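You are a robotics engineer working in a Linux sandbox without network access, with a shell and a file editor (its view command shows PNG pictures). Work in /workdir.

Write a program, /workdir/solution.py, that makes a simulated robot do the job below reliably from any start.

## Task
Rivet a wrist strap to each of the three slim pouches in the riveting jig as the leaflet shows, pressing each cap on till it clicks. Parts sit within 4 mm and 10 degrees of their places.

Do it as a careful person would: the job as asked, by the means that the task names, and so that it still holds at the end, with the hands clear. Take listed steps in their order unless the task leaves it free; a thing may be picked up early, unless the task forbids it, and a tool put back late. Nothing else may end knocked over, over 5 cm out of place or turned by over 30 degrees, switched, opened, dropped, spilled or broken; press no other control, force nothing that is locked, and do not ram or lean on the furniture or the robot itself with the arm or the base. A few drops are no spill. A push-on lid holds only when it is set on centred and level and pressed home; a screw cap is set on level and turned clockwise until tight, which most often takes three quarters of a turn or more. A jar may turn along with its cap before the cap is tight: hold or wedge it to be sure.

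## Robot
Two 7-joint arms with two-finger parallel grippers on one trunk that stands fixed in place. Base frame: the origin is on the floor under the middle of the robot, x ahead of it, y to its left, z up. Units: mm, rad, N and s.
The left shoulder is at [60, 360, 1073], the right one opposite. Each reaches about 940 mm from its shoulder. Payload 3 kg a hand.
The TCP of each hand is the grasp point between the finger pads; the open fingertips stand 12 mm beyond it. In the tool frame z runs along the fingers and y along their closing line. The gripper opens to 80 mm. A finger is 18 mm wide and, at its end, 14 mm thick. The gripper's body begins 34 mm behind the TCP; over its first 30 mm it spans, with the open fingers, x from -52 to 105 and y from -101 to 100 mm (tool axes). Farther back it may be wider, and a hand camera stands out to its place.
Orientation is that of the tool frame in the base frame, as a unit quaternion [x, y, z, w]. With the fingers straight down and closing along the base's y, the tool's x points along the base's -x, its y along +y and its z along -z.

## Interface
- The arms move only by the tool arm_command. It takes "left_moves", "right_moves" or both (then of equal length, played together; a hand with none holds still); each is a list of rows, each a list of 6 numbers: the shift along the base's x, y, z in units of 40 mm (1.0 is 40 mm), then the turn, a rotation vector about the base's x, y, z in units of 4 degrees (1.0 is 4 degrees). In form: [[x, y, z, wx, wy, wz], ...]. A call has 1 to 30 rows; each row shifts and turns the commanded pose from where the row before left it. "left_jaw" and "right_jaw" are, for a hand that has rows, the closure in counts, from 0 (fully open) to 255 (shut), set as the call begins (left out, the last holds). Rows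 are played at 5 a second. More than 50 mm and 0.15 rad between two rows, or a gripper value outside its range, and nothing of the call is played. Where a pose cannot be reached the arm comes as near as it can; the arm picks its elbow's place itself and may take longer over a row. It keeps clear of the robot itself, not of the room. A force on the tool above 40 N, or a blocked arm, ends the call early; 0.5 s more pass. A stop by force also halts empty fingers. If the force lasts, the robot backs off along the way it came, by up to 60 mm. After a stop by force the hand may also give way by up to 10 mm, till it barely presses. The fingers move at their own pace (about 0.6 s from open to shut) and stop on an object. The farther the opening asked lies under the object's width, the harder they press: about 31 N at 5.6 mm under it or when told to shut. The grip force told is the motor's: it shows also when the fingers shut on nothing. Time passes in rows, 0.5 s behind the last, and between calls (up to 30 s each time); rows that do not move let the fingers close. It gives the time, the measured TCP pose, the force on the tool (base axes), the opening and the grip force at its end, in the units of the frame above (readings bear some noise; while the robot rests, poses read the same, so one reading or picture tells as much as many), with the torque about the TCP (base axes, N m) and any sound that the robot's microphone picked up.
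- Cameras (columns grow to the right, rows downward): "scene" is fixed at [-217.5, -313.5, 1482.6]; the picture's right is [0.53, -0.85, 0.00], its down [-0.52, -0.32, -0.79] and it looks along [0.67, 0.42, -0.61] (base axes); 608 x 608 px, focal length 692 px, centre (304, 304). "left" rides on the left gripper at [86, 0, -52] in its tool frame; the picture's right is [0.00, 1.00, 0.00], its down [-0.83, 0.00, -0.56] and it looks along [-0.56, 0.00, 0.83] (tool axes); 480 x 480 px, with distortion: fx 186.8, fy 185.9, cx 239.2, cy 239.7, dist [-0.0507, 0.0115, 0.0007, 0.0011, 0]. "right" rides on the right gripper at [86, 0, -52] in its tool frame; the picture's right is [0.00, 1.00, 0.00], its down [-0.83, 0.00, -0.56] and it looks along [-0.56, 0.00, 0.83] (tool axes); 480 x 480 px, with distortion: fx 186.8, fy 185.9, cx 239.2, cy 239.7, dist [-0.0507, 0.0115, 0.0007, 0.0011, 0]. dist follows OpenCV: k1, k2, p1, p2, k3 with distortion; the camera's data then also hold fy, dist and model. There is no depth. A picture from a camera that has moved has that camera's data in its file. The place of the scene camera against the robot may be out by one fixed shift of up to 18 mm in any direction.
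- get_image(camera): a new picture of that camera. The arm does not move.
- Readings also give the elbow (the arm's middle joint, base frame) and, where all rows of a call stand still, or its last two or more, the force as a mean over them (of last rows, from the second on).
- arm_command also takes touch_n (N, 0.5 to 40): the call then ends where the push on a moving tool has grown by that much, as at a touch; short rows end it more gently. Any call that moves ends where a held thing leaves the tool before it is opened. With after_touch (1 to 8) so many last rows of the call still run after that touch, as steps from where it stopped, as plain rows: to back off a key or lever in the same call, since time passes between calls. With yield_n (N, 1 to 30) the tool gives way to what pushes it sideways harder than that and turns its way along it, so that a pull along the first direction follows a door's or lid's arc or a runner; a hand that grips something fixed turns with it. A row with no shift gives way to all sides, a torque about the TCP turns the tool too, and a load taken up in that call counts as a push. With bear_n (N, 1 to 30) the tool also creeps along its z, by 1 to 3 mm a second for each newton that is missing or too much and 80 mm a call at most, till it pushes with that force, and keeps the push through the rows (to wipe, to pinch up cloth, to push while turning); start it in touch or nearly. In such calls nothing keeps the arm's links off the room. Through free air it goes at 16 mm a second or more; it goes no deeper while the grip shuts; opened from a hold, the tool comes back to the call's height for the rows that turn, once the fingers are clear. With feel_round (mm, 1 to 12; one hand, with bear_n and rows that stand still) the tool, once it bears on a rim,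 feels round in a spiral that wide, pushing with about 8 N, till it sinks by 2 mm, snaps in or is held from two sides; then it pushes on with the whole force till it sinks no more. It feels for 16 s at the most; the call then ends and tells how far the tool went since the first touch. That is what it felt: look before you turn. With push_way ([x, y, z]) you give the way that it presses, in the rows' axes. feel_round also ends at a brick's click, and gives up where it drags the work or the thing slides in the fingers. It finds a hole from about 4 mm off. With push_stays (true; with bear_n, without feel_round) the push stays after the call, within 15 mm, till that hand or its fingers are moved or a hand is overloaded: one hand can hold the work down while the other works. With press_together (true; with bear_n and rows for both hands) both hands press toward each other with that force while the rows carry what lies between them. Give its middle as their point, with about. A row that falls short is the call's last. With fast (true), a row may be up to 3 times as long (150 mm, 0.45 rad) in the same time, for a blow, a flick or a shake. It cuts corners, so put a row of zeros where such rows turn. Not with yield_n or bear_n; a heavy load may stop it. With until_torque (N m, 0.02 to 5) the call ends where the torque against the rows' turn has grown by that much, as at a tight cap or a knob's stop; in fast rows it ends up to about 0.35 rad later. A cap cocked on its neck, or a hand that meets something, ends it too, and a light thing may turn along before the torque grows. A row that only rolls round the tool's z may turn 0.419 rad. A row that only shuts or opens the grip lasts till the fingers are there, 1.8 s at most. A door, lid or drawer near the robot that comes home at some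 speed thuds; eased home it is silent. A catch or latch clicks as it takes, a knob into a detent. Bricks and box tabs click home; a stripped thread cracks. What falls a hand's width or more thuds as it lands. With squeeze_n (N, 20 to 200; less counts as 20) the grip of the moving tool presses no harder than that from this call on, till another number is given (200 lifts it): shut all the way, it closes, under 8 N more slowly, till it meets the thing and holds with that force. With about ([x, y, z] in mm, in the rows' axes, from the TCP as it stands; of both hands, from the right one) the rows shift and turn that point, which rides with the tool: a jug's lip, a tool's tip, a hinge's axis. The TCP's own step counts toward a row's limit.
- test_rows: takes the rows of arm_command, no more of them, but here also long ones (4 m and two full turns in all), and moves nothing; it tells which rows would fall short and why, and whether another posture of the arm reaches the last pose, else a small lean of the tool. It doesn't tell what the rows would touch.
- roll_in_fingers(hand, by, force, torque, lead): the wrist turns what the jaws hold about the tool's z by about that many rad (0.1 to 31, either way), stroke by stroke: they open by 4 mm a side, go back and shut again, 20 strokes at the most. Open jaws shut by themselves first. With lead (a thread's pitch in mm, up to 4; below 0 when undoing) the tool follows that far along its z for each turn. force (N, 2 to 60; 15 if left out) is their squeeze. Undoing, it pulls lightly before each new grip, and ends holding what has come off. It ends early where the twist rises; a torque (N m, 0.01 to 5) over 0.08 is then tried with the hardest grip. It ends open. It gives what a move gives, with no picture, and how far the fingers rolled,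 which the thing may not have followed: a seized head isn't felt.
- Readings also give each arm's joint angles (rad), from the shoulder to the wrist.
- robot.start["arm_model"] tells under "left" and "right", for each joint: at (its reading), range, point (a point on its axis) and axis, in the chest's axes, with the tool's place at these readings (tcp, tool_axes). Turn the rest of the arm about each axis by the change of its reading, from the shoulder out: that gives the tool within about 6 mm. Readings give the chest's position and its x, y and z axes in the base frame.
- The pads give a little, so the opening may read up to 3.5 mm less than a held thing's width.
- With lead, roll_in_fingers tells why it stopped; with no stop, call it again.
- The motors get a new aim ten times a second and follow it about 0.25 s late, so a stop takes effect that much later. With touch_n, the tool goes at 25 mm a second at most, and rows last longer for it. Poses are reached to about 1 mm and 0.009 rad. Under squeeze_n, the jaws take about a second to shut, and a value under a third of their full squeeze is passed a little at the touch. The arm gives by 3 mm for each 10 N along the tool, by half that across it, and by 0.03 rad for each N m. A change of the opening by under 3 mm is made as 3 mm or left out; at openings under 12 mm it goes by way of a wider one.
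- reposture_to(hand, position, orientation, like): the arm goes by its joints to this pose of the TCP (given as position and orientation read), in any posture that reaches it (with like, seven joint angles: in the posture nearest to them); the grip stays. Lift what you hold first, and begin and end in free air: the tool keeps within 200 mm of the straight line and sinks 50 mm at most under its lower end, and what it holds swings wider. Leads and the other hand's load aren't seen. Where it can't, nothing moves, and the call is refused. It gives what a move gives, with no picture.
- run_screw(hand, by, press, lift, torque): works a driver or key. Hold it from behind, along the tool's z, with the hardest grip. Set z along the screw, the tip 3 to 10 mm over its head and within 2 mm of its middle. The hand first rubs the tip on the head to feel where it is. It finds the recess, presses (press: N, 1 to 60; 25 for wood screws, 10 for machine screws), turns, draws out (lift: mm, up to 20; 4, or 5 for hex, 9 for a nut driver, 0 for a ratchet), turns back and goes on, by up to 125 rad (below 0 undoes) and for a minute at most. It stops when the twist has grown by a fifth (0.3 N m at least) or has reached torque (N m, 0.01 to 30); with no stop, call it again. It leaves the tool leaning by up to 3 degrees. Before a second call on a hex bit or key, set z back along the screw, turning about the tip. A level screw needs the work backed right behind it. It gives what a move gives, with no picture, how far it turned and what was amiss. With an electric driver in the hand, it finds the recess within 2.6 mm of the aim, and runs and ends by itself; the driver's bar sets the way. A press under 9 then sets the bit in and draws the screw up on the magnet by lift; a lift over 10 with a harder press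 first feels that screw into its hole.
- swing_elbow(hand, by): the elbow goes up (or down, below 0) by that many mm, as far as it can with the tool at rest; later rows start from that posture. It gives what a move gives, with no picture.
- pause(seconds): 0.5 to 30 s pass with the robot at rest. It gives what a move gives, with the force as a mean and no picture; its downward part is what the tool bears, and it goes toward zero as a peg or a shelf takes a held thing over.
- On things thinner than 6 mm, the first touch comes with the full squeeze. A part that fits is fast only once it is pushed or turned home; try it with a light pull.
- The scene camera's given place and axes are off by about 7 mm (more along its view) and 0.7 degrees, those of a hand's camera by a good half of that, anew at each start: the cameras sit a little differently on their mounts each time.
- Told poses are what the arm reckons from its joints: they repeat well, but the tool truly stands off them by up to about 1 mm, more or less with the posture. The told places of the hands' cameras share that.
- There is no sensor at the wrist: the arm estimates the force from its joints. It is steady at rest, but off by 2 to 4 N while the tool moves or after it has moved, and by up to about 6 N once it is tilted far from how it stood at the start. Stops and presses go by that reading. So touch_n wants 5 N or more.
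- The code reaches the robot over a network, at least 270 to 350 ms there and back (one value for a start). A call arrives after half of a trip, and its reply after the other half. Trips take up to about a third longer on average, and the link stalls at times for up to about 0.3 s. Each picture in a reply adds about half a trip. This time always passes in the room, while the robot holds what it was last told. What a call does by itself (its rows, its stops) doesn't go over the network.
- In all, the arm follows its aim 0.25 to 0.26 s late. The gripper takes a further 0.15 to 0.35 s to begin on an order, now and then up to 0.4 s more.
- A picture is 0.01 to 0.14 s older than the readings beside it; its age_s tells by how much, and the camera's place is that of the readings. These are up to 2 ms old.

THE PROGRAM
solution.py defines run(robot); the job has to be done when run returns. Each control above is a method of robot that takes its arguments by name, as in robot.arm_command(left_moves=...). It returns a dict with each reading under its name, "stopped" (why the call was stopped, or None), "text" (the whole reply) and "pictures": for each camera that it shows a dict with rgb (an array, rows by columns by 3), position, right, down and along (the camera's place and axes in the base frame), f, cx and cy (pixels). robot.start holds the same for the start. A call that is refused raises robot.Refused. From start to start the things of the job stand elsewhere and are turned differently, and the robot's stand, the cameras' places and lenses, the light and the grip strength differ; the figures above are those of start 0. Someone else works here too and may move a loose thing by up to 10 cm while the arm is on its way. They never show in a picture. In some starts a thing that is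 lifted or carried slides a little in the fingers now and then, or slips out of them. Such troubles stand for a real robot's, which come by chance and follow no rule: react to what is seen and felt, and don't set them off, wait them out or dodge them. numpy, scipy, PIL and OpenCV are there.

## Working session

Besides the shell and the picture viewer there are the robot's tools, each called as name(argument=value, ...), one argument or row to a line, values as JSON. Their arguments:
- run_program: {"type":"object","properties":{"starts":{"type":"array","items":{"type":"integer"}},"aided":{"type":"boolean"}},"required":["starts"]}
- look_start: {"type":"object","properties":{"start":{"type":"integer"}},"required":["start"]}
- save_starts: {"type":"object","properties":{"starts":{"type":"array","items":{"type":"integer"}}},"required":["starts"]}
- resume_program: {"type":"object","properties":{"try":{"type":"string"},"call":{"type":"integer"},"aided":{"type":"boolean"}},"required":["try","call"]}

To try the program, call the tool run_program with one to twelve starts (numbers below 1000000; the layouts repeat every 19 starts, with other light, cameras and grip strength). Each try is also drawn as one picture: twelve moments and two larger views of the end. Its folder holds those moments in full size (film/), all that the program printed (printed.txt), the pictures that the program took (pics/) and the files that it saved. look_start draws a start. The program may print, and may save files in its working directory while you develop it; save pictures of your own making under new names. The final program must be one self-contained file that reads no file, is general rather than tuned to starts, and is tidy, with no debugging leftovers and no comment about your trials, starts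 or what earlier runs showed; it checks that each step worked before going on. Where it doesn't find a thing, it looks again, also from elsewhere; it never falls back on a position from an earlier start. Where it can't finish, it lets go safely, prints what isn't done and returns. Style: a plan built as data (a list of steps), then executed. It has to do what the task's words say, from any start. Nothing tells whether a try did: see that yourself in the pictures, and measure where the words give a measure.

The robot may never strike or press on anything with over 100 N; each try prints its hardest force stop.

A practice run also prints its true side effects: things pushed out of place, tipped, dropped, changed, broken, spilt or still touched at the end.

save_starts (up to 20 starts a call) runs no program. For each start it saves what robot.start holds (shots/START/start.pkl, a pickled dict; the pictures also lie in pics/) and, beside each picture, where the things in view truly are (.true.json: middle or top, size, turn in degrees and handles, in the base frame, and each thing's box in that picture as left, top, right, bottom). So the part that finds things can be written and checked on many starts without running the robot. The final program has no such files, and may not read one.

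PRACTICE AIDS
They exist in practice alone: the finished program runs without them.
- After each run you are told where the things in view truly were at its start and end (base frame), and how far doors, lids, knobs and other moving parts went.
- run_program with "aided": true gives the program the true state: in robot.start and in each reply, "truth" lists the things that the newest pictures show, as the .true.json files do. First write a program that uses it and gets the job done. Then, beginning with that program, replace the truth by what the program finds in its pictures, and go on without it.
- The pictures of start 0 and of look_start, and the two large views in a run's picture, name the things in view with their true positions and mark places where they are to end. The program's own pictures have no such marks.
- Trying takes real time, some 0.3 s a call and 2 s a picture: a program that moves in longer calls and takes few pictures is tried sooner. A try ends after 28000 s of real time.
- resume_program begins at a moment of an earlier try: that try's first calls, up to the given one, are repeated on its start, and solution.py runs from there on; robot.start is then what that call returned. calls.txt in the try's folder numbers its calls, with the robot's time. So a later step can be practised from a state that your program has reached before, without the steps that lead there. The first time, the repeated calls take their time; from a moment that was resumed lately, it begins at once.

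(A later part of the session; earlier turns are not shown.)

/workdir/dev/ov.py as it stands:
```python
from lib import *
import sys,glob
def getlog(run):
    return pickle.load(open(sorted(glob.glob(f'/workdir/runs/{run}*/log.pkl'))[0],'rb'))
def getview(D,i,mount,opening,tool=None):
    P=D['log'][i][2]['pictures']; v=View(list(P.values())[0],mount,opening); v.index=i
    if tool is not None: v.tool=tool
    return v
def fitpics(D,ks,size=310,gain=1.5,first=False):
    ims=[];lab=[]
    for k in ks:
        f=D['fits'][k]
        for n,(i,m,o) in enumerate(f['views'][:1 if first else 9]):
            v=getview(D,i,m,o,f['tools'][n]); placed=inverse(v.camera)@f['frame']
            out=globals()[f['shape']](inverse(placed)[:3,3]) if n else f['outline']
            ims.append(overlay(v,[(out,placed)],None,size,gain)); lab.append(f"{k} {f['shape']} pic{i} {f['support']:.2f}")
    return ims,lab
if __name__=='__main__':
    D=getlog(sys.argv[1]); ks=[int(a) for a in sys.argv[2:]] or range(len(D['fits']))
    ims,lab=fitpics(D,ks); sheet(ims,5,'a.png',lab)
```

```bash
cd /workdir && cat dev/mk.sh dev/rec.py dev/full.py dev/inject.py dev/nt.sh dev/mkdrops.py dev/dl.py dev/ed.py; ls; ls dev tmp | head -150; nproc
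```

```text
#!/bin/bash
cd /workdir; cat src/[a-y]_*.py dev/rec.py "$@" > solution.py; python -m py_compile solution.py && wc -l solution.py


# ======== development only
import pickle, time, traceback
np.set_printoptions(precision=2, suppress=True, linewidth=220)
LOG, FITS, ROOMS = [], [], []
import builtins
NOTES = open('notes.txt', 'w')
def say(*a): builtins.print(*a); builtins.print(*a, file=NOTES, flush=True)
def note(*a): builtins.print(*a, file=NOTES, flush=True)
class Recorder:
    def __init__(self, robot):
        self._r = robot; self.start = robot.start; self.Refused = robot.Refused
        self.truth = robot.start.get('truth'); LOG.append(('start', {}, dict(robot.start))); self.verbose = True
    def __getattr__(self, name):
        def call(**kw):
            rep = getattr(self._r, name)(**kw)
            LOG.append((name, kw, dict(rep)))
            if rep.get('truth'): self.truth = rep['truth']
            if name == 'get_image':
                for p in rep['pictures'].values(): p['index'] = len(LOG) - 1
            elif name != 'test_rows' and (self.verbose or rep.get('stopped')):
                h = kw.get('hand') or ('right' if 'right_moves' in kw else 'left')
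                extra = {k: v for k, v in rep.items() if not k.startswith(('left', 'right', 'chest')) and k not in ('time_s', 'text', 'pictures', 'stopped', 'truth')}
                opts = {k: v for k, v in kw.items() if 'moves' not in k}
                note(f'  #{len(LOG)-1} t={rep["time_s"]} {h[0]}', rep[h + '_position'], 'F', rep[h + '_force'], 'w', rep[h + '_gripper_width'], opts or '', (rep['stopped'] or '')[:150], {k[:25]: str(v)[:200] for k, v in extra.items() if not k.startswith('stop')} or '')
            return rep
        return call
    def things(self, word):
        return [t for t in self.truth if word in t['name'] and 'size' in t]
_View_init = View.__init__
def _init(self, picture, mount, opening):
    _View_init(self, picture, mount, opening); self.index = picture.get('index', 0)
View.__init__ = _init
_locate = locate
def locate(views, shape, guess, spread, *a, **k):
    f = _locate(views, shape, guess, spread, *a, **k)
    FITS.append(dict(views=[(v.index, v.mount, v.opening) for v in views], shape=shape.__name__, outline=shape(apply(inverse(f.frame), views[0].camera[:3, 3])), tools=[v.tool for v in views], guess=guess, spread=spread, a=a, k=k, frame=f.frame, support=f.support))
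    note(f'  fit{len(FITS)-1} {shape.__name__} pics {[v.index for v in views]} at', f.frame[:3, 3], f'yaw {yaw_of(f.frame):.1f} lean {lean_of(f.frame):.1f} moved', f.frame[:3, 3] - guess[:3, 3], f'support {f.support:.2f}')
    return f
def dev_run(robot, body):
    rec = Recorder(robot)
    try:
        body(rec)
    except Exception:
        say(traceback.format_exc())
    finally:
        pickle.dump(dict(log=LOG, fits=FITS, rooms=ROOMS), open('log.pkl', 'wb'))
JOB = []
def snapshot(job): return dict(call=len(LOG), jig=job.room.jig, board=job.room.board, parts=[(p.kind, p.frame, p.state) for p in job.room.parts], hands=[(h.pose, h.mount, h.offset, h.bias) for h in job.hands])
_run = run
_attempt = attempt
def attempt(job, robot, step):
    note('==', step.title, f'(call {len(LOG)})')
    JOB[:] = [job]
    if job.room: ROOMS.append(snapshot(job))
    return _attempt(job, robot, step)
_last = [None]
def print(*a):
    (note if a == _last[0] else say)(f'[{len(LOG)}]', *[str(x)[:230] for x in a]); _last[0] = a
def body(r):
    t0 = time.time()
    try:
        _run(r)
    finally:
        say('calls', len(LOG), 'pictures', sum(e[0] == 'get_image' for e in LOG), 'sim', LOG[-1][2].get('time_s'), 'real', round(time.time() - t0))
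def run(robot): dev_run(robot, body)
# development only: lets a carried part go now and then, to exercise the recovery
import zlib
CHANCE = {'post': 0.1, 'pouch': 0.4, 'tab': 0.5, 'cap': 0.6}
_take, _send = Hand.take, Hand.send
_state = {'rng': None, 'left': None, 'count': Counter()}
def take(self, part, grip, centre):
    _take(self, part, grip, centre)
    if _state['rng'] is None:
        _state['rng'] = np.random.default_rng(zlib.crc32(np.asarray(self.robot.start['pictures']['scene']['rgb']).tobytes()))
    rng = _state['rng']
    _state['left'] = int(rng.integers(2, 26)) if rng.random() < CHANCE[part.kind] and _state['count'][part.kind] < 2 and not getattr(part, 'fell', 0) and grip.grade == 0 else None
def send(self, rows, opening=None, **options):
    if self.part and _state['left'] is not None and np.abs(rows).max() > 0.1 and options.get('touch_n', 10) == 10:
        k = _state['left']
        if k < len(rows):
            _state['left'] = None; _state['count'][self.part.kind] += 1
            if k: _send(self, rows[:k], opening, **options)
            if self.part.kind == 'cap' and _state['rng'].random() < 0.5 and self.pose[0] < ROOMS[-1]['jig'][0, 3] + 10:
                axis = self.tool[:3, 1]
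                _send(self, [(0, 0, 0.1, *(axis * 1.8))] * 6)
                rows = [STILL] * 30
            shut = 0 if self.part.kind == 'post' else self.grip.width - FIRM
            _send(self, (list(rows[k:k + 3]) + [STILL] * 3)[:4], self.grip.width + 9)
            _send(self, [STILL] * 3, shut)
            here = self.pose
            ROOMS.append(snapshot(JOB[0]))
            near = sorted((t for t in self.robot.truth or [] if self.part.kind in t['name'] and 'size' in t), key=lambda t: apart(t['centre'], here))
            say(f'[{len(LOG)}] INJECTED', self.part.kind, here[:3].round().tolist(), [(t['centre'], t['yaw'], t['tilt']) for t in near[:1]])
            return 'the held thing left the tool'
        _state['left'] -= len(rows)
    return _send(self, rows, opening, **options)
Hand.take, Hand.send = take, send
#!/bin/bash
# nt.sh RUN from to : notes between two calls
awk -v a=$2 -v b=$3 '/^  #[0-9]+ /{n=substr($1,2)+0} n>=a && n<=b' /workdir/runs/$1*/notes.txt | sed -e 's/Grip(pose=array//; s/  */ /g' | cut -c1-${4:-200}
# events: after each slip, the pictures that followed (with hands' calibration), the room and the truth
from ov import *
import glob,re,os
os.makedirs('/workdir/tmp/drops',exist_ok=True)
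for d in sorted(sum((glob.glob(f'/workdir/runs/{p}*') for p in sys.argv[1:]),[])):
    D=pickle.load(open(d+'/log.pkl','rb')); L=D['log']
    ev=sorted({(int(m[1]),m[2]) for l in open(d+'/notes.txt') for m in [re.match(r'\[(\d+)\] INJECTED (\w+)',l) or re.match(r'\[(\d+)\].*the (\w+) slipped out',l)] if m})
    ev=[e for k,e in enumerate(ev) if not (k and e[0]-ev[k-1][0]<4)]
    fake=type('R',(),{'start':L[0][2]})(); hands={n:Hand(fake,n) for n in ('left','right')}
    for call,kind in ev:
        R=[r for r in D['rooms'] if r['call']<=call+2][-1]
        for h,(pose,m,off,bias) in zip(hands.values(),R['hands']): h.mount,h.offset=m,off
        mv=[e for e in L[:call] if e[0]=='arm_command'][-1]; name='right' if 'right_moves' in mv[1] else 'left'; at=np.array(mv[2][name+'_position'])
        pics=[];truth=None
        for i in range(call,min(call+60,len(L))):
            n,kw,r=L[i]
            if n=='arm_command': last=r
            if n=='arm_command' and kw.get('touch_n')==8: break
            if n=='get_image' and len(pics)<10:
                h=hands[kw['camera']]; p=r['pictures'][h.name]; v=View(p,h.mount,last[h.name+'_gripper_width']); v.tool[:3,3]+=h.offset-h.setback*np.array(p['along'])
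                pics.append((p,h.mount,v.opening,v.tool))
                if len(pics)<=4:
                    c=[t for t in r['truth'] if kind in t['name'] and 'size' in t]
                    truth=(truth or [])+[t for t in c if all(np.linalg.norm(np.subtract(t['centre'],u['centre']))>3 for u in truth or [])]
        pickle.dump(dict(kind=kind,at=at,pics=pics,truth=truth,room=R,hand=name,start=L[0][2]),open(f'/workdir/tmp/drops/{kind}_{d.split("start")[1]}_{call}.pkl','wb'))
        print(d[-2:],call,kind,at,len(pics),[(t['centre'],t['tilt']) for t in sorted(truth or [],key=lambda t:apart(t['centre'],at))[:2]])
from ov import *
import os
def load(name):
    D=pickle.load(open(f'/workdir/tmp/drops/{name}.pkl','rb'))
    views=[]
    for p,m,o,t in D['pics']:
        v=View(p,m,o); v.tool=t; views.append(v)
    R=D['room']; room=Room(R['jig']); room.board=R['board']
    for k,f,s in R['parts']:
        p=Part(k,f); p.state=s; room.parts.append(p)
    D['views']=views; D['roomo']=room
    return D
def names(kind): return sorted(os.path.basename(f)[:-4] for f in glob.glob(f'/workdir/tmp/drops/{kind}_*.pkl'))
def sub(path, a, b):
    path='/workdir/src/'+path
    s=open(path).read(); assert s.count(a)==1, (path,a,s.count(a)); open(path,'w').write(s.replace(a,b))
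def between(path, a, b, new):
    path='/workdir/src/'+path
    s=open(path).read(); i=s.index(a); j=s.index(b,i+1) if b else len(s); open(path,'w').write(s[:i]+new+s[j:])
__pycache__
dev
pics
runs
shots
solution.py
src
start0
tmp
dev:
base.py
cal4.pkl
data.py
dl.py
dv.py
dv2.py
e1.py
e2.py
e3.py
e30.py
e31.py
e32.py
e33.py
e4.py
ed.py
ed24.py
ed25.py
ed26.py
ed27.py
full.py
geo.py
inject.py
lay.py
lib.py
mk.sh
mkcaps.py
mkdrops.py
mkset.py
nt.sh
ov.py
rec.py
s1.py
s2.py
sv.py
t1.py
t10.py
t11.py
t12.py
t13.py
t14.py
t15.py
t16.py
t17.py
t18.py
t19.py
t2.py
t20.py
t21.py
t22.py
t23.py
t24.py
t25.py
t26.py
t27.py
t28.py
t29.py
t3.py
t30.py
t31.py
t32.py
t33.py
t34.py
t35.py
t36.py
t37.py
t38.py
t39.py
t4.py
t40.py
t41.py
t42.py
t43.py
t44.py
t45.py
t46.py
t47.py
t48.py
t49.py
t5.py
t50.py
t51.py
t52.py
t6.py
t60.py
t61.py
t62.py
t63.py
t64.py
t65.py
t66.py
t67.py
t68.py
t69.py
t7.py
t70.py
t8.py
t9.py
tr.py
tr2.py
view.py
x1.py
x2.py
x3.py
x4.py
xc.py

tmp:
a.png
b.png
c.png
caps.pkl
drops
moves.pkl
postset
s0.png
s1.png
s2.png
src_v17
2
```

```bash
cd /workdir/dev && ls ../runs | tail -20; for s in 87 88 89 90 91 92; do echo "== $s"; grep -E '^\[' ../runs/028_start$s*/notes.txt | cut -c1-170 | awk '{k=$0; sub(/^\[[0-9]+\] /,"",k); if(k!=p)print; p=k}' | head -24; done
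```

```text
025_start68
025_start74
025_start76
025_start77
025_start78
025_start79
025_start80
026_start76
027_start81
027_start82
027_start83
027_start84
027_start85
027_start86
028_start87
028_start88
028_start89
028_start90
028_start91
028_start92
== 87
[305] lay a strap tab over the left post: no tab can be got at
[348] INJECTED tab [477.0, 151.0, 815.0] [([461.0, 100.0, 766.0], -157.0, 7)]
[349] lay a strap tab over the left post: the tab slipped out of the fingers
[482] lay a strap tab over the left post: no tab can be got at
[594] lay a strap tab over the middle post: no tab can be got at
[933] lay a strap tab over the right post: no tab can be got at
[1273] lay a strap tab over the left post: no tab can be got at
[1612] INJECTED cap [545.0, -156.0, 792.0] [([546.0, -155.0, 744.0], -83.0, 0)]
[1613] set a cap on the middle post: the cap slipped out of the fingers
[1636] INJECTED cap [474.0, 114.0, 799.0] [([476.0, 63.0, 754.0], -64.0, 0)]
[1637] set a cap on the middle post: the cap slipped out of the fingers
[1756] INJECTED tab [554.0, -187.0, 813.0] [([579.0, -213.0, 746.0], -32.0, 6)]
[1757] lay a strap tab over the right post: the tab slipped out of the fingers
[1810] lay a strap tab over the right post: the fingers met something beside the tab
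[1963] lay a strap tab over the right post: no tab can be got at
[1965] Not done: lay a strap tab over the left post; lay a strap tab over the right post; set a cap on the left post; press the left cap till it clicks; set a cap on the 
== 88
[118] INJECTED pouch [540.0, 302.0, 801.0] [([549.0, 314.0, 779.0], -161.0, 1)]
[119] lay a pouch over the middle post: the pouch slipped out of the fingers
[121] lay a pouch over the middle post: the left arm did not arrive (out of reach)
[163] lay a pouch over the middle post: the pouch does not go into its place
[201] INJECTED pouch [526.0, 131.0, 787.0] [([532.0, 130.0, 761.0], 180.0, 0)]
[202] lay a pouch over the right post: the pouch slipped out of the fingers
[345] lay a strap tab over the left post: no tab can be got at
[687] lay a strap tab over the right post: no tab can be got at
[892] INJECTED tab [458.0, 113.0, 816.0] [([420.0, 119.0, 767.0], -165.0, 21)]
[893] lay a strap tab over the right post: the tab slipped out of the fingers
[909] lay a pouch over the middle post: no clear way for the left arm
[927] lay a strap tab over the left post: the fingers did not get the tab
[1049] lay a strap tab over the left post: no tab can be got at
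[1154] lay a strap tab over the right post: no tab can be got at
[1365] Not done: lay a pouch over the middle post; lay a strap tab over the left post; lay a strap tab over the middle post; lay a strap tab over the right post; set a ca
== 89
[72] INJECTED post [468.0, 27.0, 797.0] [([454.0, -23.0, 757.0], -50.0, 0)]
[73] set a post into the middle anvil: the post slipped out of the fingers
[160] INJECTED pouch [499.0, 252.0, 795.0] [([486.0, 290.0, 751.0], -155.0, 0)]
[161] lay a pouch over the left post: the pouch slipped out of the fingers
[210] INJECTED pouch [520.0, 211.0, 794.0] [([536.0, 244.0, 751.0], -179.0, 1)]
[211] lay a pouch over the middle post: the pouch slipped out of the fingers
[401] lay a strap tab over the left post: the tab slipped out of the fingers
[705] lay a strap tab over the middle post: no tab can be got at
[919] lay a strap tab over the right post: no tab can be got at
[953] lay a strap tab over the right post: the tab slipped out of the fingers
[1080] lay a strap tab over the right post: no tab can be got at
[1105] INJECTED cap [475.0, 64.0, 800.0] [([481.0, 45.0, 754.0], -92.0, 0)]
[1106] set a cap on the middle post: the cap slipped out of the fingers
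[1179] INJECTED cap [517.0, -130.0, 796.0] [([527.0, -173.0, 753.0], -90.0, 0)]
[1180] set a cap on the middle post: the cap slipped out of the fingers
[1351] lay a strap tab over the left post: no tab can be got at
[1430] lay a strap tab over the left post: the tab slipped out of the fingers
[1458] INJECTED tab [399.0, -88.0, 814.0] [([371.0, -111.0, 746.0], 139.0, 6)]
[1459] lay a strap tab over the left post: the tab slipped out of the fingers
[1588] lay a strap tab over the right post: no tab can be got at
[1819] Not done: lay a strap tab over the left post; lay a strap tab over the right post; set a cap on the left post; press the left cap till it clicks; set a cap on the 
== 90
[219] lay a pouch over the right post: the left arm did not arrive (out of reach)
[350] lay a strap tab over the left post: no tab can be got at
[527] lay a strap tab over the middle post: the tab slipped out of the fingers
[547] INJECTED tab [428.0, 19.0, 814.0] [([411.0, -10.0, 753.0], -179.0, 1)]
[548] lay a strap tab over the middle post: the tab slipped out of the fingers
[663] lay a strap tab over the middle post: no tab can be got at
[778] lay a strap tab over the right post: no tab can be got at
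[873] INJECTED cap [458.0, -23.0, 821.0] [([419.0, -20.0, 756.0], -92.0, 87)]
[874] set a cap on the right post: the cap slipped out of the fingers
[1022] set a cap on the middle post: the right arm did not arrive (out of reach)
[1047] set a cap on the middle post: no cap can be got at
[1047] Not done: set a cap on the middle post; press the middle cap till it clicks
== 91
[188] INJECTED pouch [490.0, 181.0, 794.0] [([493.0, 185.0, 761.0], 171.0, 0)]
[189] lay a pouch over the middle post: the pouch slipped out of the fingers
[268] INJECTED pouch [486.0, 220.0, 796.0] [([495.0, 225.0, 783.0], -151.0, 1)]
[269] lay a pouch over the right post: the left arm did not arrive (the held thing left the tool)
[411] lay a strap tab over the left post: no tab can be got at
[779] lay a strap tab over the middle post: no tab can be got at
[1222] lay a strap tab over the right post: no tab can be got at
[1655] lay a strap tab over the left post: no tab can be got at
[2067] lay a strap tab over the middle post: no tab can be got at
[2361] lay a strap tab over the right post: no tab can be got at
[2575] Not done: lay a strap tab over the left post; lay a strap tab over the right post; set a cap on the left post; press the left cap till it clicks; set a cap on the 
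== 92
[58] INJECTED post [475.0, 24.0, 796.0] [([483.0, -12.0, 756.0], 47.0, 0)]
[59] set a post into the left anvil: the post slipped out of the fingers
[119] INJECTED post [509.0, -119.0, 796.0] [([525.0, -170.0, 747.0], 109.0, 0)]
[120] set a post into the right anvil: the post slipped out of the fingers
[152] INJECTED pouch [455.0, 368.0, 794.0] [([441.0, 396.0, 751.0], -178.0, 0)]
[153] lay a pouch over the left post: the pouch slipped out of the fingers
[224] lay a pouch over the left post: the pouch does not sit in the fingers as it should
[256] INJECTED pouch [488.0, 361.0, 795.0] [([495.0, 401.0, 751.0], -179.0, 0)]
[257] lay a pouch over the middle post: the pouch slipped out of the fingers
[383] lay a pouch over the right post: no pouch can be got at
[407] INJECTED tab [397.0, 57.0, 816.0] [([398.0, 34.0, 755.0], 76.0, 6)]
[408] lay a strap tab over the left post: the tab slipped out of the fingers
[579] lay a strap tab over the left post: no tab can be got at
[904] lay a strap tab over the middle post: no tab can be got at
[953] lay a strap tab over the middle post: the fingers did not get the tab
[977] lay a strap tab over the middle post: the tab slipped out of the fingers
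[992] lay a pouch over the right post: no pouch can be got at
[1137] lay a strap tab over the left post: no tab can be got at
[1247] lay a strap tab over the left post: a tab was no longer where it had been
[1266] lay a strap tab over the left post: the fingers did not get the tab
[1310] lay a strap tab over the middle post: the fingers did not get the tab
[1478] lay a strap tab over the middle post: no tab can be got at
[1502] lay a strap tab over the middle post: a tab was no longer where it had been
[1553] Not done: lay a pouch over the right post; lay a strap tab over the left post; lay a strap tab over the middle post; lay a strap tab over the right post; set a cap
```

```bash
cd /workdir/dev && timeout 550 python mkdrops.py 028 2>&1 | cut -c1-200
```

```text
87 348 tab [476.9 151.4 814.7] 9 [([461.0, 100.0, 766.0], 7), ([367.0, -208.0, 763.0], 0)]
87 1612 cap [ 544.9 -154.9  792.1] 8 [([546.0, -155.0, 744.0], 0), ([485.0, -196.0, 763.0], 0)]
87 1636 cap [474.3 114.6 798.8] 10 [([476.0, 63.0, 754.0], 0), ([485.0, -196.0, 763.0], 0)]
87 1756 tab [ 553.7 -185.6  813.9] 7 [([579.0, -213.0, 746.0], 6), ([372.0, -257.0, 763.0], 0)]
88 118 pouch [540.1 302.4 800.3] 1 [([547.0, 314.0, 783.0], 0), ([532.0, 320.0, 761.0], 0)]
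88 201 pouch [526.1 130.5 786. ] 9 [([532.0, 130.0, 761.0], 0), ([544.0, 241.0, 761.0], 0)]
88 892 tab [459.3 112.7 815.7] 9 [([420.0, 119.0, 767.0], 21), ([487.0, -186.0, 746.0], 5)]
89 72 post [467.5  26.5 795.6] 10 [([454.0, -23.0, 757.0], 0), ([470.0, 161.0, 764.0], 0)]
89 160 pouch [498.9 251.2 795. ] 7 [([486.0, 290.0, 751.0], 0), ([496.0, 404.0, 751.0], 0)]
89 210 pouch [519.7 211.1 793.5] 7 [([536.0, 244.0, 751.0], 1), ([533.0, 170.0, 761.0], 0)]
89 401 tab [ 345.7 -103.5  803.7] 7 [([354.0, -83.0, 745.0], 5), ([484.0, -290.0, 763.0], 0)]
89 519 tab [366.5 -65.7 802.3] 7 [([356.0, -82.0, 745.0], 6), ([484.0, -290.0, 763.0], 0)]
89 579 tab [346.4 -46.9 803.5] 7 [([340.0, -66.0, 746.0], 5), ([484.0, -290.0, 763.0], 0)]
89 953 tab [ 385.5 -285.5  805.7] 7 [([374.0, -267.0, 745.0], 5), ([485.0, -366.0, 746.0], 5)]
89 1105 cap [474.   64.2 798.8] 10 [([481.0, 45.0, 754.0], 0), ([602.0, -240.0, 763.0], 0)]
89 1179 cap [ 516.5 -130.2  795.3] 10 [([527.0, -173.0, 753.0], 0), ([481.0, 45.0, 754.0], 0)]
89 1430 tab [ 365.2 -184.1  803.4] 7 [([354.0, -166.0, 745.0], 5), ([485.0, -366.0, 746.0], 5)]
89 1458 tab [398.1 -88.2 813.1] 7 [([371.0, -111.0, 746.0], 6), ([448.0, 65.0, 765.0], 0)]
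90 527 tab [436.9 -94.2 805.2] 7 [([421.0, -95.0, 745.0], 5), ([389.0, -273.0, 763.0], 0)]
90 547 tab [429.5  20.1 814.4] 10 [([411.0, -10.0, 753.0], 1), ([397.0, 209.0, 765.0], 0)]
90 873 cap [459.2 -21.9 821.3] 10 [([419.0, -20.0, 756.0], 87), ([420.0, 210.0, 770.0], 0)]
91 188 pouch [489.8 181.1 793.5] 7 [([493.0, 185.0, 761.0], 0), ([483.0, 270.0, 761.0], 0)]
91 268 pouch [485.6 219.8 795.4] 3 [([483.0, 175.0, 761.0], 0), ([483.0, 271.0, 761.0], 0)]
92 58 post [475.4  23.7 795.4] 5 [([483.0, -12.0, 756.0], 0), ([555.0, -170.0, 747.0], 0)]
92 119 post [ 508.7 -118.7  796.6] 5 [([525.0, -170.0, 747.0], 0), ([420.0, 215.0, 764.0], 0)]
92 152 pouch [454.9 367.5 794.4] 10 [([441.0, 396.0, 751.0], 0), ([491.0, 532.0, 751.0], 0)]
92 256 pouch [488.6 360.5 794.8] 7 [([495.0, 401.0, 751.0], 0), ([482.0, 320.0, 761.0], 0)]
92 276 pouch [515.1 685.6 779.7] 10 [([527.0, 649.0, 768.0], 90), ([495.0, 401.0, 751.0], 0)]
92 407 tab [396.7  57.2 815.1] 7 [([398.0, 34.0, 755.0], 6), ([351.0, -60.0, 763.0], 0)]
92 977 tab [314.4 182.5 799.8] 6 [([319.0, 206.0, 746.0], 6), ([351.0, -60.0, 763.0], 0)]
```

```bash
cd /workdir/dev && for s in 87 88 89 90 91 92; do grep -hE '^grip tab' ../runs/028_start$s*/notes.txt | sed -e 's/.*opening=//' | sed -e 's/np.float64//g' | sort | uniq -c | tr '\n' ';'; echo; done; ./nt.sh 028_start92 940 980 170 | grep -v '^ fit' | head -60
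```

```text
      1 28, width=17, grade=1);      3 31.8, width=20.8, grade=0);      6 31.8, width=20.8, grade=1);    101 33, width=22, grade=1);
      1 28, width=17, grade=1);      1 31.8, width=20.8, grade=0);     37 31.8, width=20.8, grade=1);     41 33, width=22, grade=1);
      2 31.8, width=20.8, grade=0);      3 31.8, width=20.8, grade=1);     88 33, width=22, grade=1);
      1 18.5, width=7.5, grade=1);      4 31.8, width=20.8, grade=0);     24 31.8, width=20.8, grade=1);     13 33, width=22, grade=1);
      1 31.8, width=20.8, grade=0);     27 31.8, width=20.8, grade=1);    107 33, width=22, grade=1);
      1 31.8, width=20.8, grade=0);      4 31.8, width=20.8, grade=1);     54 33, width=22, grade=1);
 #940 t=1984.6 l [445.4, 393.3, 904.5] F [1.0, -0.3, 0.2] w 29.7 
 #941 t=1987.2 l [331.0, 560.5, 999.9] F [0.6, 0.5, 0.3] w 29.7 
 #942 t=1990.1 r [445.6, -185.7, 895.6] F [-2.3, -0.2, -1.0] w 31.8 {'right_jaw': 150} 
 #943 t=1993.8 r [295.7, 187.0, 793.0] F [-0.2, 0.8, -1.0] w 31.8 {'right_jaw': 150} 
 #945 t=1997.2 r [294.3, 186.6, 754.9] F [-1.0, -0.1, -0.1] w 31.8 {'touch_n': 8} 
 #946 t=2000.0 r [294.4, 187.1, 755.1] F [-0.9, -1.2, 2.7] w 16.1 {'right_jaw': 206} 
 #947 t=2001.9 r [294.4, 187.2, 754.3] F [-1.3, 0.6, -0.5] w 33.2 {'right_jaw': 150} 
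 #948 t=2002.9 r [293.7, 186.4, 791.2] F [-2.5, 1.0, -1.7] w 33.2 
 #949 t=2005.9 r [445.2, -187.0, 896.5] F [-2.2, 0.5, 0.2] w 33.2 
 #950 t=2008.5 r [330.8, -559.9, 1000.9] F [-1.0, 0.7, 0.7] w 33.2 
 #951 t=2011.5 l [368.9, 228.8, 808.3] F [1.2, -0.4, 1.6] w 29.7 {'left_jaw': 159} 
examined tab [298.48 229.23 740.09] -> [299.62 187.64 741.36] -97 7 0.6522868398016191
[953] lay a strap tab over the middle post: the fingers did not get the tab
== lay a strap tab over the middle post (call 953)
grip tab [299.62 187.64 741.36] right ([299.75, 188.62, 754.08, 82.59, 0. ]), opening=31.8, width=20.8, grade=1)
 #953 t=2015.7 l [330.8, 560.8, 999.8] F [1.6, 0.4, 1.0] w 29.7 
 #954 t=2018.6 r [444.5, -186.1, 895.9] F [-1.9, 0.3, -1.4] w 33.2 {'right_jaw': 154} 
 #955 t=2021.8 r [299.7, 187.6, 791.2] F [-1.8, -0.9, -0.5] w 33.2 {'right_jaw': 154} 
 #957 t=2025.0 r [300.7, 188.6, 755.2] F [-1.3, -0.1, -0.5] w 33.2 {'touch_n': 8} 
 #958 t=2027.1 r [300.8, 188.4, 755.2] F [-1.2, 0.0, -0.5] w 21.0 {'right_jaw': 209} 
 #959 t=2028.7 r [299.6, 188.1, 802.9] F [-1.9, -0.5, -0.1] w 21.0 
 #960 t=2030.1 r [316.6, 185.2, 779.0] F [0.6, -0.2, -1.3] w 21.0 
 #961 t=2035.0 r [315.0, 185.4, 753.7] F [-0.2, 0.4, -1.8] w 21.0 {'touch_n': 6} stopped in row 20 (right hand): the force on the tool changed by as much as was asked; th
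 #962 t=2036.9 r [315.1, 185.4, 753.7] F [0.1, 0.3, -2.0] w 33.9 {'right_jaw': 147} 
 #963 t=2038.5 r [314.9, 184.8, 778.7] F [-1.4, 0.2, -1.6] w 33.9 
 #964 t=2039.7 r [314.2, 185.1, 792.6] F [-0.9, -0.3, -1.2] w 33.9 
 #965 t=2042.7 r [445.7, -188.1, 896.3] F [-0.5, -0.3, -0.6] w 33.9 
 #966 t=2045.3 r [329.1, -558.7, 1000.0] F [-0.6, 0.9, -1.4] w 33.9 
 #967 t=2048.6 l [386.7, 225.6, 808.2] F [0.3, 0.7, 1.8] w 29.7 {'left_jaw': 159} 
examined tab [315.83 225.88 740.06] -> [315.29 183.4 742.07] -89 8 0.6180000128062246
grip tab [315.29 183.4 742.07] right ([315.28, 184.39, 754.81, 54.71, 0. ]), opening=33, width=22, grade=1)
 #969 t=2053.1 l [330.1, 559.6, 999.5] F [1.0, 0.9, 0.3] w 29.7 
 #970 t=2056.0 r [445.7, -187.3, 895.6] F [-1.6, -0.7, -1.6] w 33.9 {'right_jaw': 150} 
 #971 t=2059.2 r [314.1, 184.3, 790.8] F [-2.0, 0.5, -1.1] w 33.9 {'right_jaw': 150} 
 #973 t=2062.4 r [314.8, 183.5, 756.0] F [-2.3, -0.3, 0.9] w 33.9 {'touch_n': 8} 
 #974 t=2064.8 r [315.0, 183.5, 755.8] F [-2.2, -0.3, 0.6] w 19.6 {'right_jaw': 206} 
 #975 t=2066.2 r [314.4, 182.5, 799.8] F [-0.9, -0.2, -0.8] w 15.4 stopped in row 3 (right hand): the held thing left the tool; the commanded pose is now the measured one
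 #976 t=2067.6 r [314.4, 182.5, 799.8] F [-0.6, -0.2, -0.5] w 15.4 
[977] lay a strap tab over the middle post: the tab slipped out of the fingers
== clear the hands (call 977)
 #977 t=2070.3 r [288.6, 285.0, 858.3] F [-1.9, -1.0, -0.1] w 79.4 {'right_jaw': 0} 
 #979 t=2072.3 r [289.1, 165.2, 858.3] F [-0.8, 1.6, -1.6] w 79.4 {'right_jaw': 0} 
```

```bash
cd /workdir/dev && ./nt.sh 028_start90 1000 1026 190 | grep -v '^ fit' | head -40; ./nt.sh 028_start88 116 170 170 | grep -v '^ fit' | head -60
```

```text
 #1000 t=1964.3 r [420.5, 117.2, 783.3] F [1.5, -0.8, 0.2] w 20.7 {'touch_n': 5} stopped in row 8 (right hand): the force on the tool changed by as much as was asked; the commanded pose now 
height tab 7.1 off [0.87 1.38] right
 #1001 t=1965.3 r [419.6, 116.7, 788.0] F [1.3, -0.9, -1.3] w 20.7 
 #1002 t=1966.3 r [420.4, 115.3, 787.6] F [1.4, -1.3, -1.1] w 20.7 
 #1003 t=1968.6 r [420.4, 115.8, 783.2] F [1.6, -1.1, -0.8] w 20.7 {'touch_n': 5} stopped in row 8 (right hand): the force on the tool changed by as much as was asked; the commanded pose now
height tab 7.0 off [ 0.77 -0.03] right
 #1004 t=1969.7 r [419.5, 115.4, 788.2] F [1.9, 0.0, -1.5] w 20.7 
 #1005 t=1970.7 r [420.4, 116.0, 788.0] F [1.8, -0.2, -1.3] w 20.7 
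 #1006 t=1974.1 r [420.8, 116.4, 775.5] F [0.9, -1.0, 0.3] w 20.7 {'touch_n': 5} stopped in row 13 (right hand): the force on the tool changed by as much as was asked; the commanded pose now
height tab -0.7 off [1.17 0.58] right
 #1007 t=1975.7 r [420.9, 116.4, 775.5] F [1.0, -1.0, 0.2] w 34.0 {'right_jaw': 147} 
 #1008 t=1977.3 r [420.1, 116.6, 800.4] F [1.0, 0.0, -1.4] w 34.0 
== set a cap on the middle post (call 1010)
slide cap [570.6 270.77 740.07] None
 #1010 t=1982.7 r [330.8, -558.7, 1000.0] F [3.2, 0.9, -1.9] w 34.0 
 #1011 t=1984.7 l [371.2, 673.7, 856.7] F [2.5, -1.0, 1.1] w 79.9 {'left_jaw': 0} 
 #1013 t=1986.8 l [551.4, 676.0, 857.8] F [-1.9, 1.4, -0.7] w 79.9 {'left_jaw': 0} 
 #1015 t=1989.5 l [370.7, 515.2, 858.0] F [1.1, 3.0, 0.3] w 79.9 {'left_jaw': 0} 
 #1017 t=1991.8 l [552.0, 514.9, 858.1] F [1.5, -0.2, 0.8] w 79.9 {'left_jaw': 0} 
 #1019 t=1994.4 l [330.5, 558.8, 999.1] F [1.3, 0.3, -0.3] w 79.9 
 #1020 t=1999.9 r [332.4, 292.2, 869.1] F [1.4, -1.8, -0.5] w 79.9 {'right_jaw': 0} 
 #1021 t=2001.4 r [332.8, 292.1, 869.0] F [1.2, -1.8, -0.1] w 79.9 
[1022] set a cap on the middle post: the right arm did not arrive (out of reach)
== set a cap on the middle post (call 1022)
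 #1022 t=2006.4 r [330.0, -559.1, 1001.2] F [2.4, 0.1, 0.0] w 79.9 
 #1023 t=2008.4 l [371.6, 675.8, 857.6] F [0.6, 1.6, 1.9] w 79.9 {'left_jaw': 0} 
 #1025 t=2010.5 l [551.2, 674.6, 858.0] F [-0.4, 2.3, 0.1] w 79.9 {'left_jaw': 0} 
 #116 t=230.5 l [539.7, 302.5, 799.9] F [-2.1, 2.6, 16.6] w 56.1 {'left_jaw': 78} 
 #117 t=232.3 l [540.1, 302.4, 800.3] F [-1.3, 3.1, 17.3] w 40.9 {'left_jaw': 128} 
[118] INJECTED pouch [540.0, 302.0, 801.0] [([549.0, 314.0, 779.0], -161.0, 1)]
 #118 t=233.8 l [540.2, 302.4, 800.3] F [-1.2, 3.0, 17.6] w 40.9 
[119] lay a pouch over the middle post: the pouch slipped out of the fingers
== lay a pouch over the middle post (call 119)
 #119 t=235.7 l [521.8, 362.6, 941.0] F [0.2, -0.6, 0.5] w 79.8 {'left_jaw': 0} 
 #120 t=237.2 l [522.0, 362.5, 941.1] F [0.4, -0.6, 0.5] w 79.8 
[121] lay a pouch over the middle post: the left arm did not arrive (out of reach)
== lay a pouch over the middle post (call 121)
grip pouch [552.96 641.63 740.2 ] left ([586.67, 686.44, 755.2 , 41.79, 0. ]), opening=68, width=46.5, grade=0)
 #121 t=240.7 l [587.2, 685.7, 792.3] F [-0.9, -2.1, 1.4] w 67.9 {'left_jaw': 38} 
 #123 t=244.8 l [585.8, 687.5, 754.6] F [-1.4, -0.7, 1.8] w 67.9 {'touch_n': 8} 
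 #124 t=247.4 l [585.8, 687.6, 754.7] F [-1.4, -0.4, 1.8] w 46.5 {'left_jaw': 128} 
 #125 t=248.9 l [586.2, 687.3, 795.6] F [-1.9, -1.2, -0.8] w 46.5 
 #126 t=252.5 l [494.9, 457.1, 794.5] F [0.8, 0.3, 1.2] w 46.5 
 #127 t=255.7 l [537.5, 246.8, 793.0] F [0.7, -0.2, -0.8] w 46.5 
 #128 t=257.6 l [541.7, 226.0, 793.3] F [-1.1, -0.5, 1.6] w 46.5 {'touch_n': 10} 
 #130 t=259.6 l [524.7, 225.2, 786.2] F [-0.3, -1.3, 3.3] w 46.5 
 #131 t=261.3 l [524.8, 224.8, 783.7] F [-3.9, 0.0, 14.5] w 46.5 
 #132 t=262.8 l [525.2, 224.7, 783.6] F [-1.6, -1.8, 12.7] w 46.5 
 #133 t=264.4 l [525.4, 225.0, 784.6] F [-0.6, -0.9, 5.8] w 46.5 {'touch_n': 5} stopped in row 3 (left hand): the force on the tool changed by as much as was asked; the c
height pouch 20.2 off [ 0.87 -0.33] left
 #134 t=265.4 l [524.8, 225.6, 785.6] F [-0.4, -1.8, 1.8] w 46.5 
 #135 t=266.7 l [523.8, 224.9, 788.0] F [0.0, -2.0, 0.4] w 46.5 
 #136 t=268.8 l [524.0, 224.6, 785.5] F [-0.4, -0.5, 3.2] w 46.5 {'touch_n': 5} stopped in row 6 (left hand): the force on the tool changed by as much as was asked; the c
height pouch 21.1 off [-0.53 -0.73] left
 #137 t=269.9 l [524.3, 225.3, 788.2] F [-1.3, -0.2, 0.8] w 46.5 
 #138 t=271.0 l [524.9, 224.1, 788.6] F [-2.5, -1.0, 0.4] w 46.5 
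 #139 t=272.9 l [524.6, 223.5, 785.5] F [-1.4, -2.0, 2.9] w 46.5 {'touch_n': 5} stopped in row 5 (left hand): the force on the tool changed by as much as was asked; the c
height pouch 21.1 off [ 0.06 -1.91] left
 #140 t=274.0 l [524.5, 223.4, 788.4] F [-1.9, -1.5, 0.3] w 46.5 
 #141 t=275.1 l [525.3, 226.3, 788.4] F [-1.8, -1.4, 0.6] w 46.5 
 #142 t=277.3 l [525.4, 225.4, 785.3] F [-0.8, 0.3, 2.9] w 46.5 {'touch_n': 5} stopped in row 6 (left hand): the force on the tool changed by as much as was asked; the co
height pouch 20.9 off [ 0.86 -0.04] left
 #143 t=278.6 l [525.0, 225.5, 788.3] F [-1.7, 0.1, 0.4] w 46.5 
 #144 t=279.9 l [524.2, 223.6, 787.9] F [-0.9, 0.1, 1.1] w 46.5 
 #145 t=282.0 l [524.1, 222.9, 785.0] F [-1.3, -1.2, 4.5] w 46.5 {'touch_n': 5} stopped in row 6 (left hand): the force on the tool changed by as much as was asked; the c
height pouch 20.6 off [-0.55 -1.85] left
 #146 t=283.1 l [523.8, 223.9, 788.7] F [-1.5, 0.1, 0.4] w 46.5 
 #147 t=284.2 l [525.8, 223.6, 788.2] F [-1.8, -1.6, 0.7] w 46.5 
 #148 t=285.8 l [525.8, 223.3, 785.9] F [-1.1, -1.8, 1.0] w 46.5 {'touch_n': 5} stopped in row 4 (left hand): the force on the tool changed by as much as was asked; the c
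height pouch 21.5 off [ 1.15 -1.45] left
 #149 t=286.9 l [525.8, 223.4, 788.8] F [-1.6, -1.7, 0.2] w 46.5 
 #150 t=288.3 l [525.0, 226.3, 788.8] F [-2.2, -2.0, 0.6] w 46.5 
 #151 t=290.1 l [524.7, 226.1, 786.1] F [-0.8, -1.3, 2.1] w 46.5 {'touch_n': 5} stopped in row 4 (left hand): the force on the tool changed by as much as was asked; the c
height pouch 21.7 off [0.14 0.8 ] left
 #152 t=291.4 l [524.7, 226.2, 789.0] F [-1.3, -2.3, 0.0] w 46.5 
 #153 t=292.7 l [523.8, 223.9, 788.4] F [-1.9, -1.0, -0.2] w 46.5 
 #154 t=294.5 l [523.5, 223.4, 785.6] F [-2.3, 0.1, 1.4] w 46.5 {'touch_n': 5} stopped in row 4 (left hand): the force on the tool changed by as much as was asked; the co
height pouch 21.2 off [-1.06 -1.9 ] left
 #155 t=295.7 l [523.6, 223.7, 789.8] F [-1.3, 0.4, 1.4] w 46.5 
 #156 t=297.0 l [526.5, 224.2, 788.5] F [-0.3, -0.8, 0.4] w 46.5 
 #157 t=298.9 l [526.4, 223.8, 785.6] F [-1.9, -1.4, 1.6] w 46.5 {'touch_n': 5} stopped in row 5 (left hand): the force on the tool changed by as much as was asked; the c
height pouch 21.2 off [ 1.77 -1.06] left
 #158 t=300.0 l [526.9, 224.3, 789.3] F [-1.5, -3.0, -0.1] w 46.5 
 #159 t=301.3 l [523.6, 224.8, 789.0] F [-1.2, -1.0, 0.5] w 46.5 
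 #160 t=303.4 l [522.9, 224.8, 785.6] F [-1.4, -2.3, 4.1] w 46.5 {'touch_n': 5} stopped in row 6 (left hand): the force on the tool changed by as much as was asked; the c
height pouch 21.2 off [-1.64 -0.61] left
 #161 t=304.5 l [522.7, 224.8, 788.8] F [-1.2, -0.8, -0.5] w 46.5 
```

```bash
cd /workdir && for d in runs/*; do [ -f $d/notes.txt ] || continue; if ! grep -q INJECTED $d/notes.txt; then g=$(grep -E 'left the tool' $d/notes.txt | head -2 | cut -c1-70 | tr '\n' ' '); k=$(grep -E 'slipped out' $d/notes.txt | head -2| cut -c1-90| tr '\n' ' '); [ -n "$g" ] && echo "$d $g | $k"; fi; done; ls runs | wc -l; ls runs | cut -c1-3 | uniq -c | tr '\n' ' '
```

```text
runs/016_start0   #111 t=209.2 l [444.5, 487.3, 755.3] F [0.1, 0.3, 1.1] w 47.3 {'left   #126 t=234.3 l [513.8, 590.6, 754.6] F [1.5, -0.4, 2.1] w 49.7 {'lef  | 
runs/025_start76   #172 t=306.5 l [394.6, 740.4, 795.8] F [-0.1, -0.3, -0.6] w 0.0  sto  | [174] lay a pouch over the right post: the pouch slipped out of the fingers 
runs/025_start78   #81 t=143.9 r [475.3, -105.2, 795.9] F [2.4, 0.7, -0.1] w 0.0  stopp  | [83] set a post into the middle anvil: the post slipped out of the fingers 
80
      1 002       1 003       1 004       1 005       1 006       1 007       1 008       1 009       1 010       1 011       3 012       8 013      11 014       1 015       1 016       1 017       1 018       1 019       4 020       1 021       4 022      12 023       1 024       8 025       1 026       6 027       6 028 
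```

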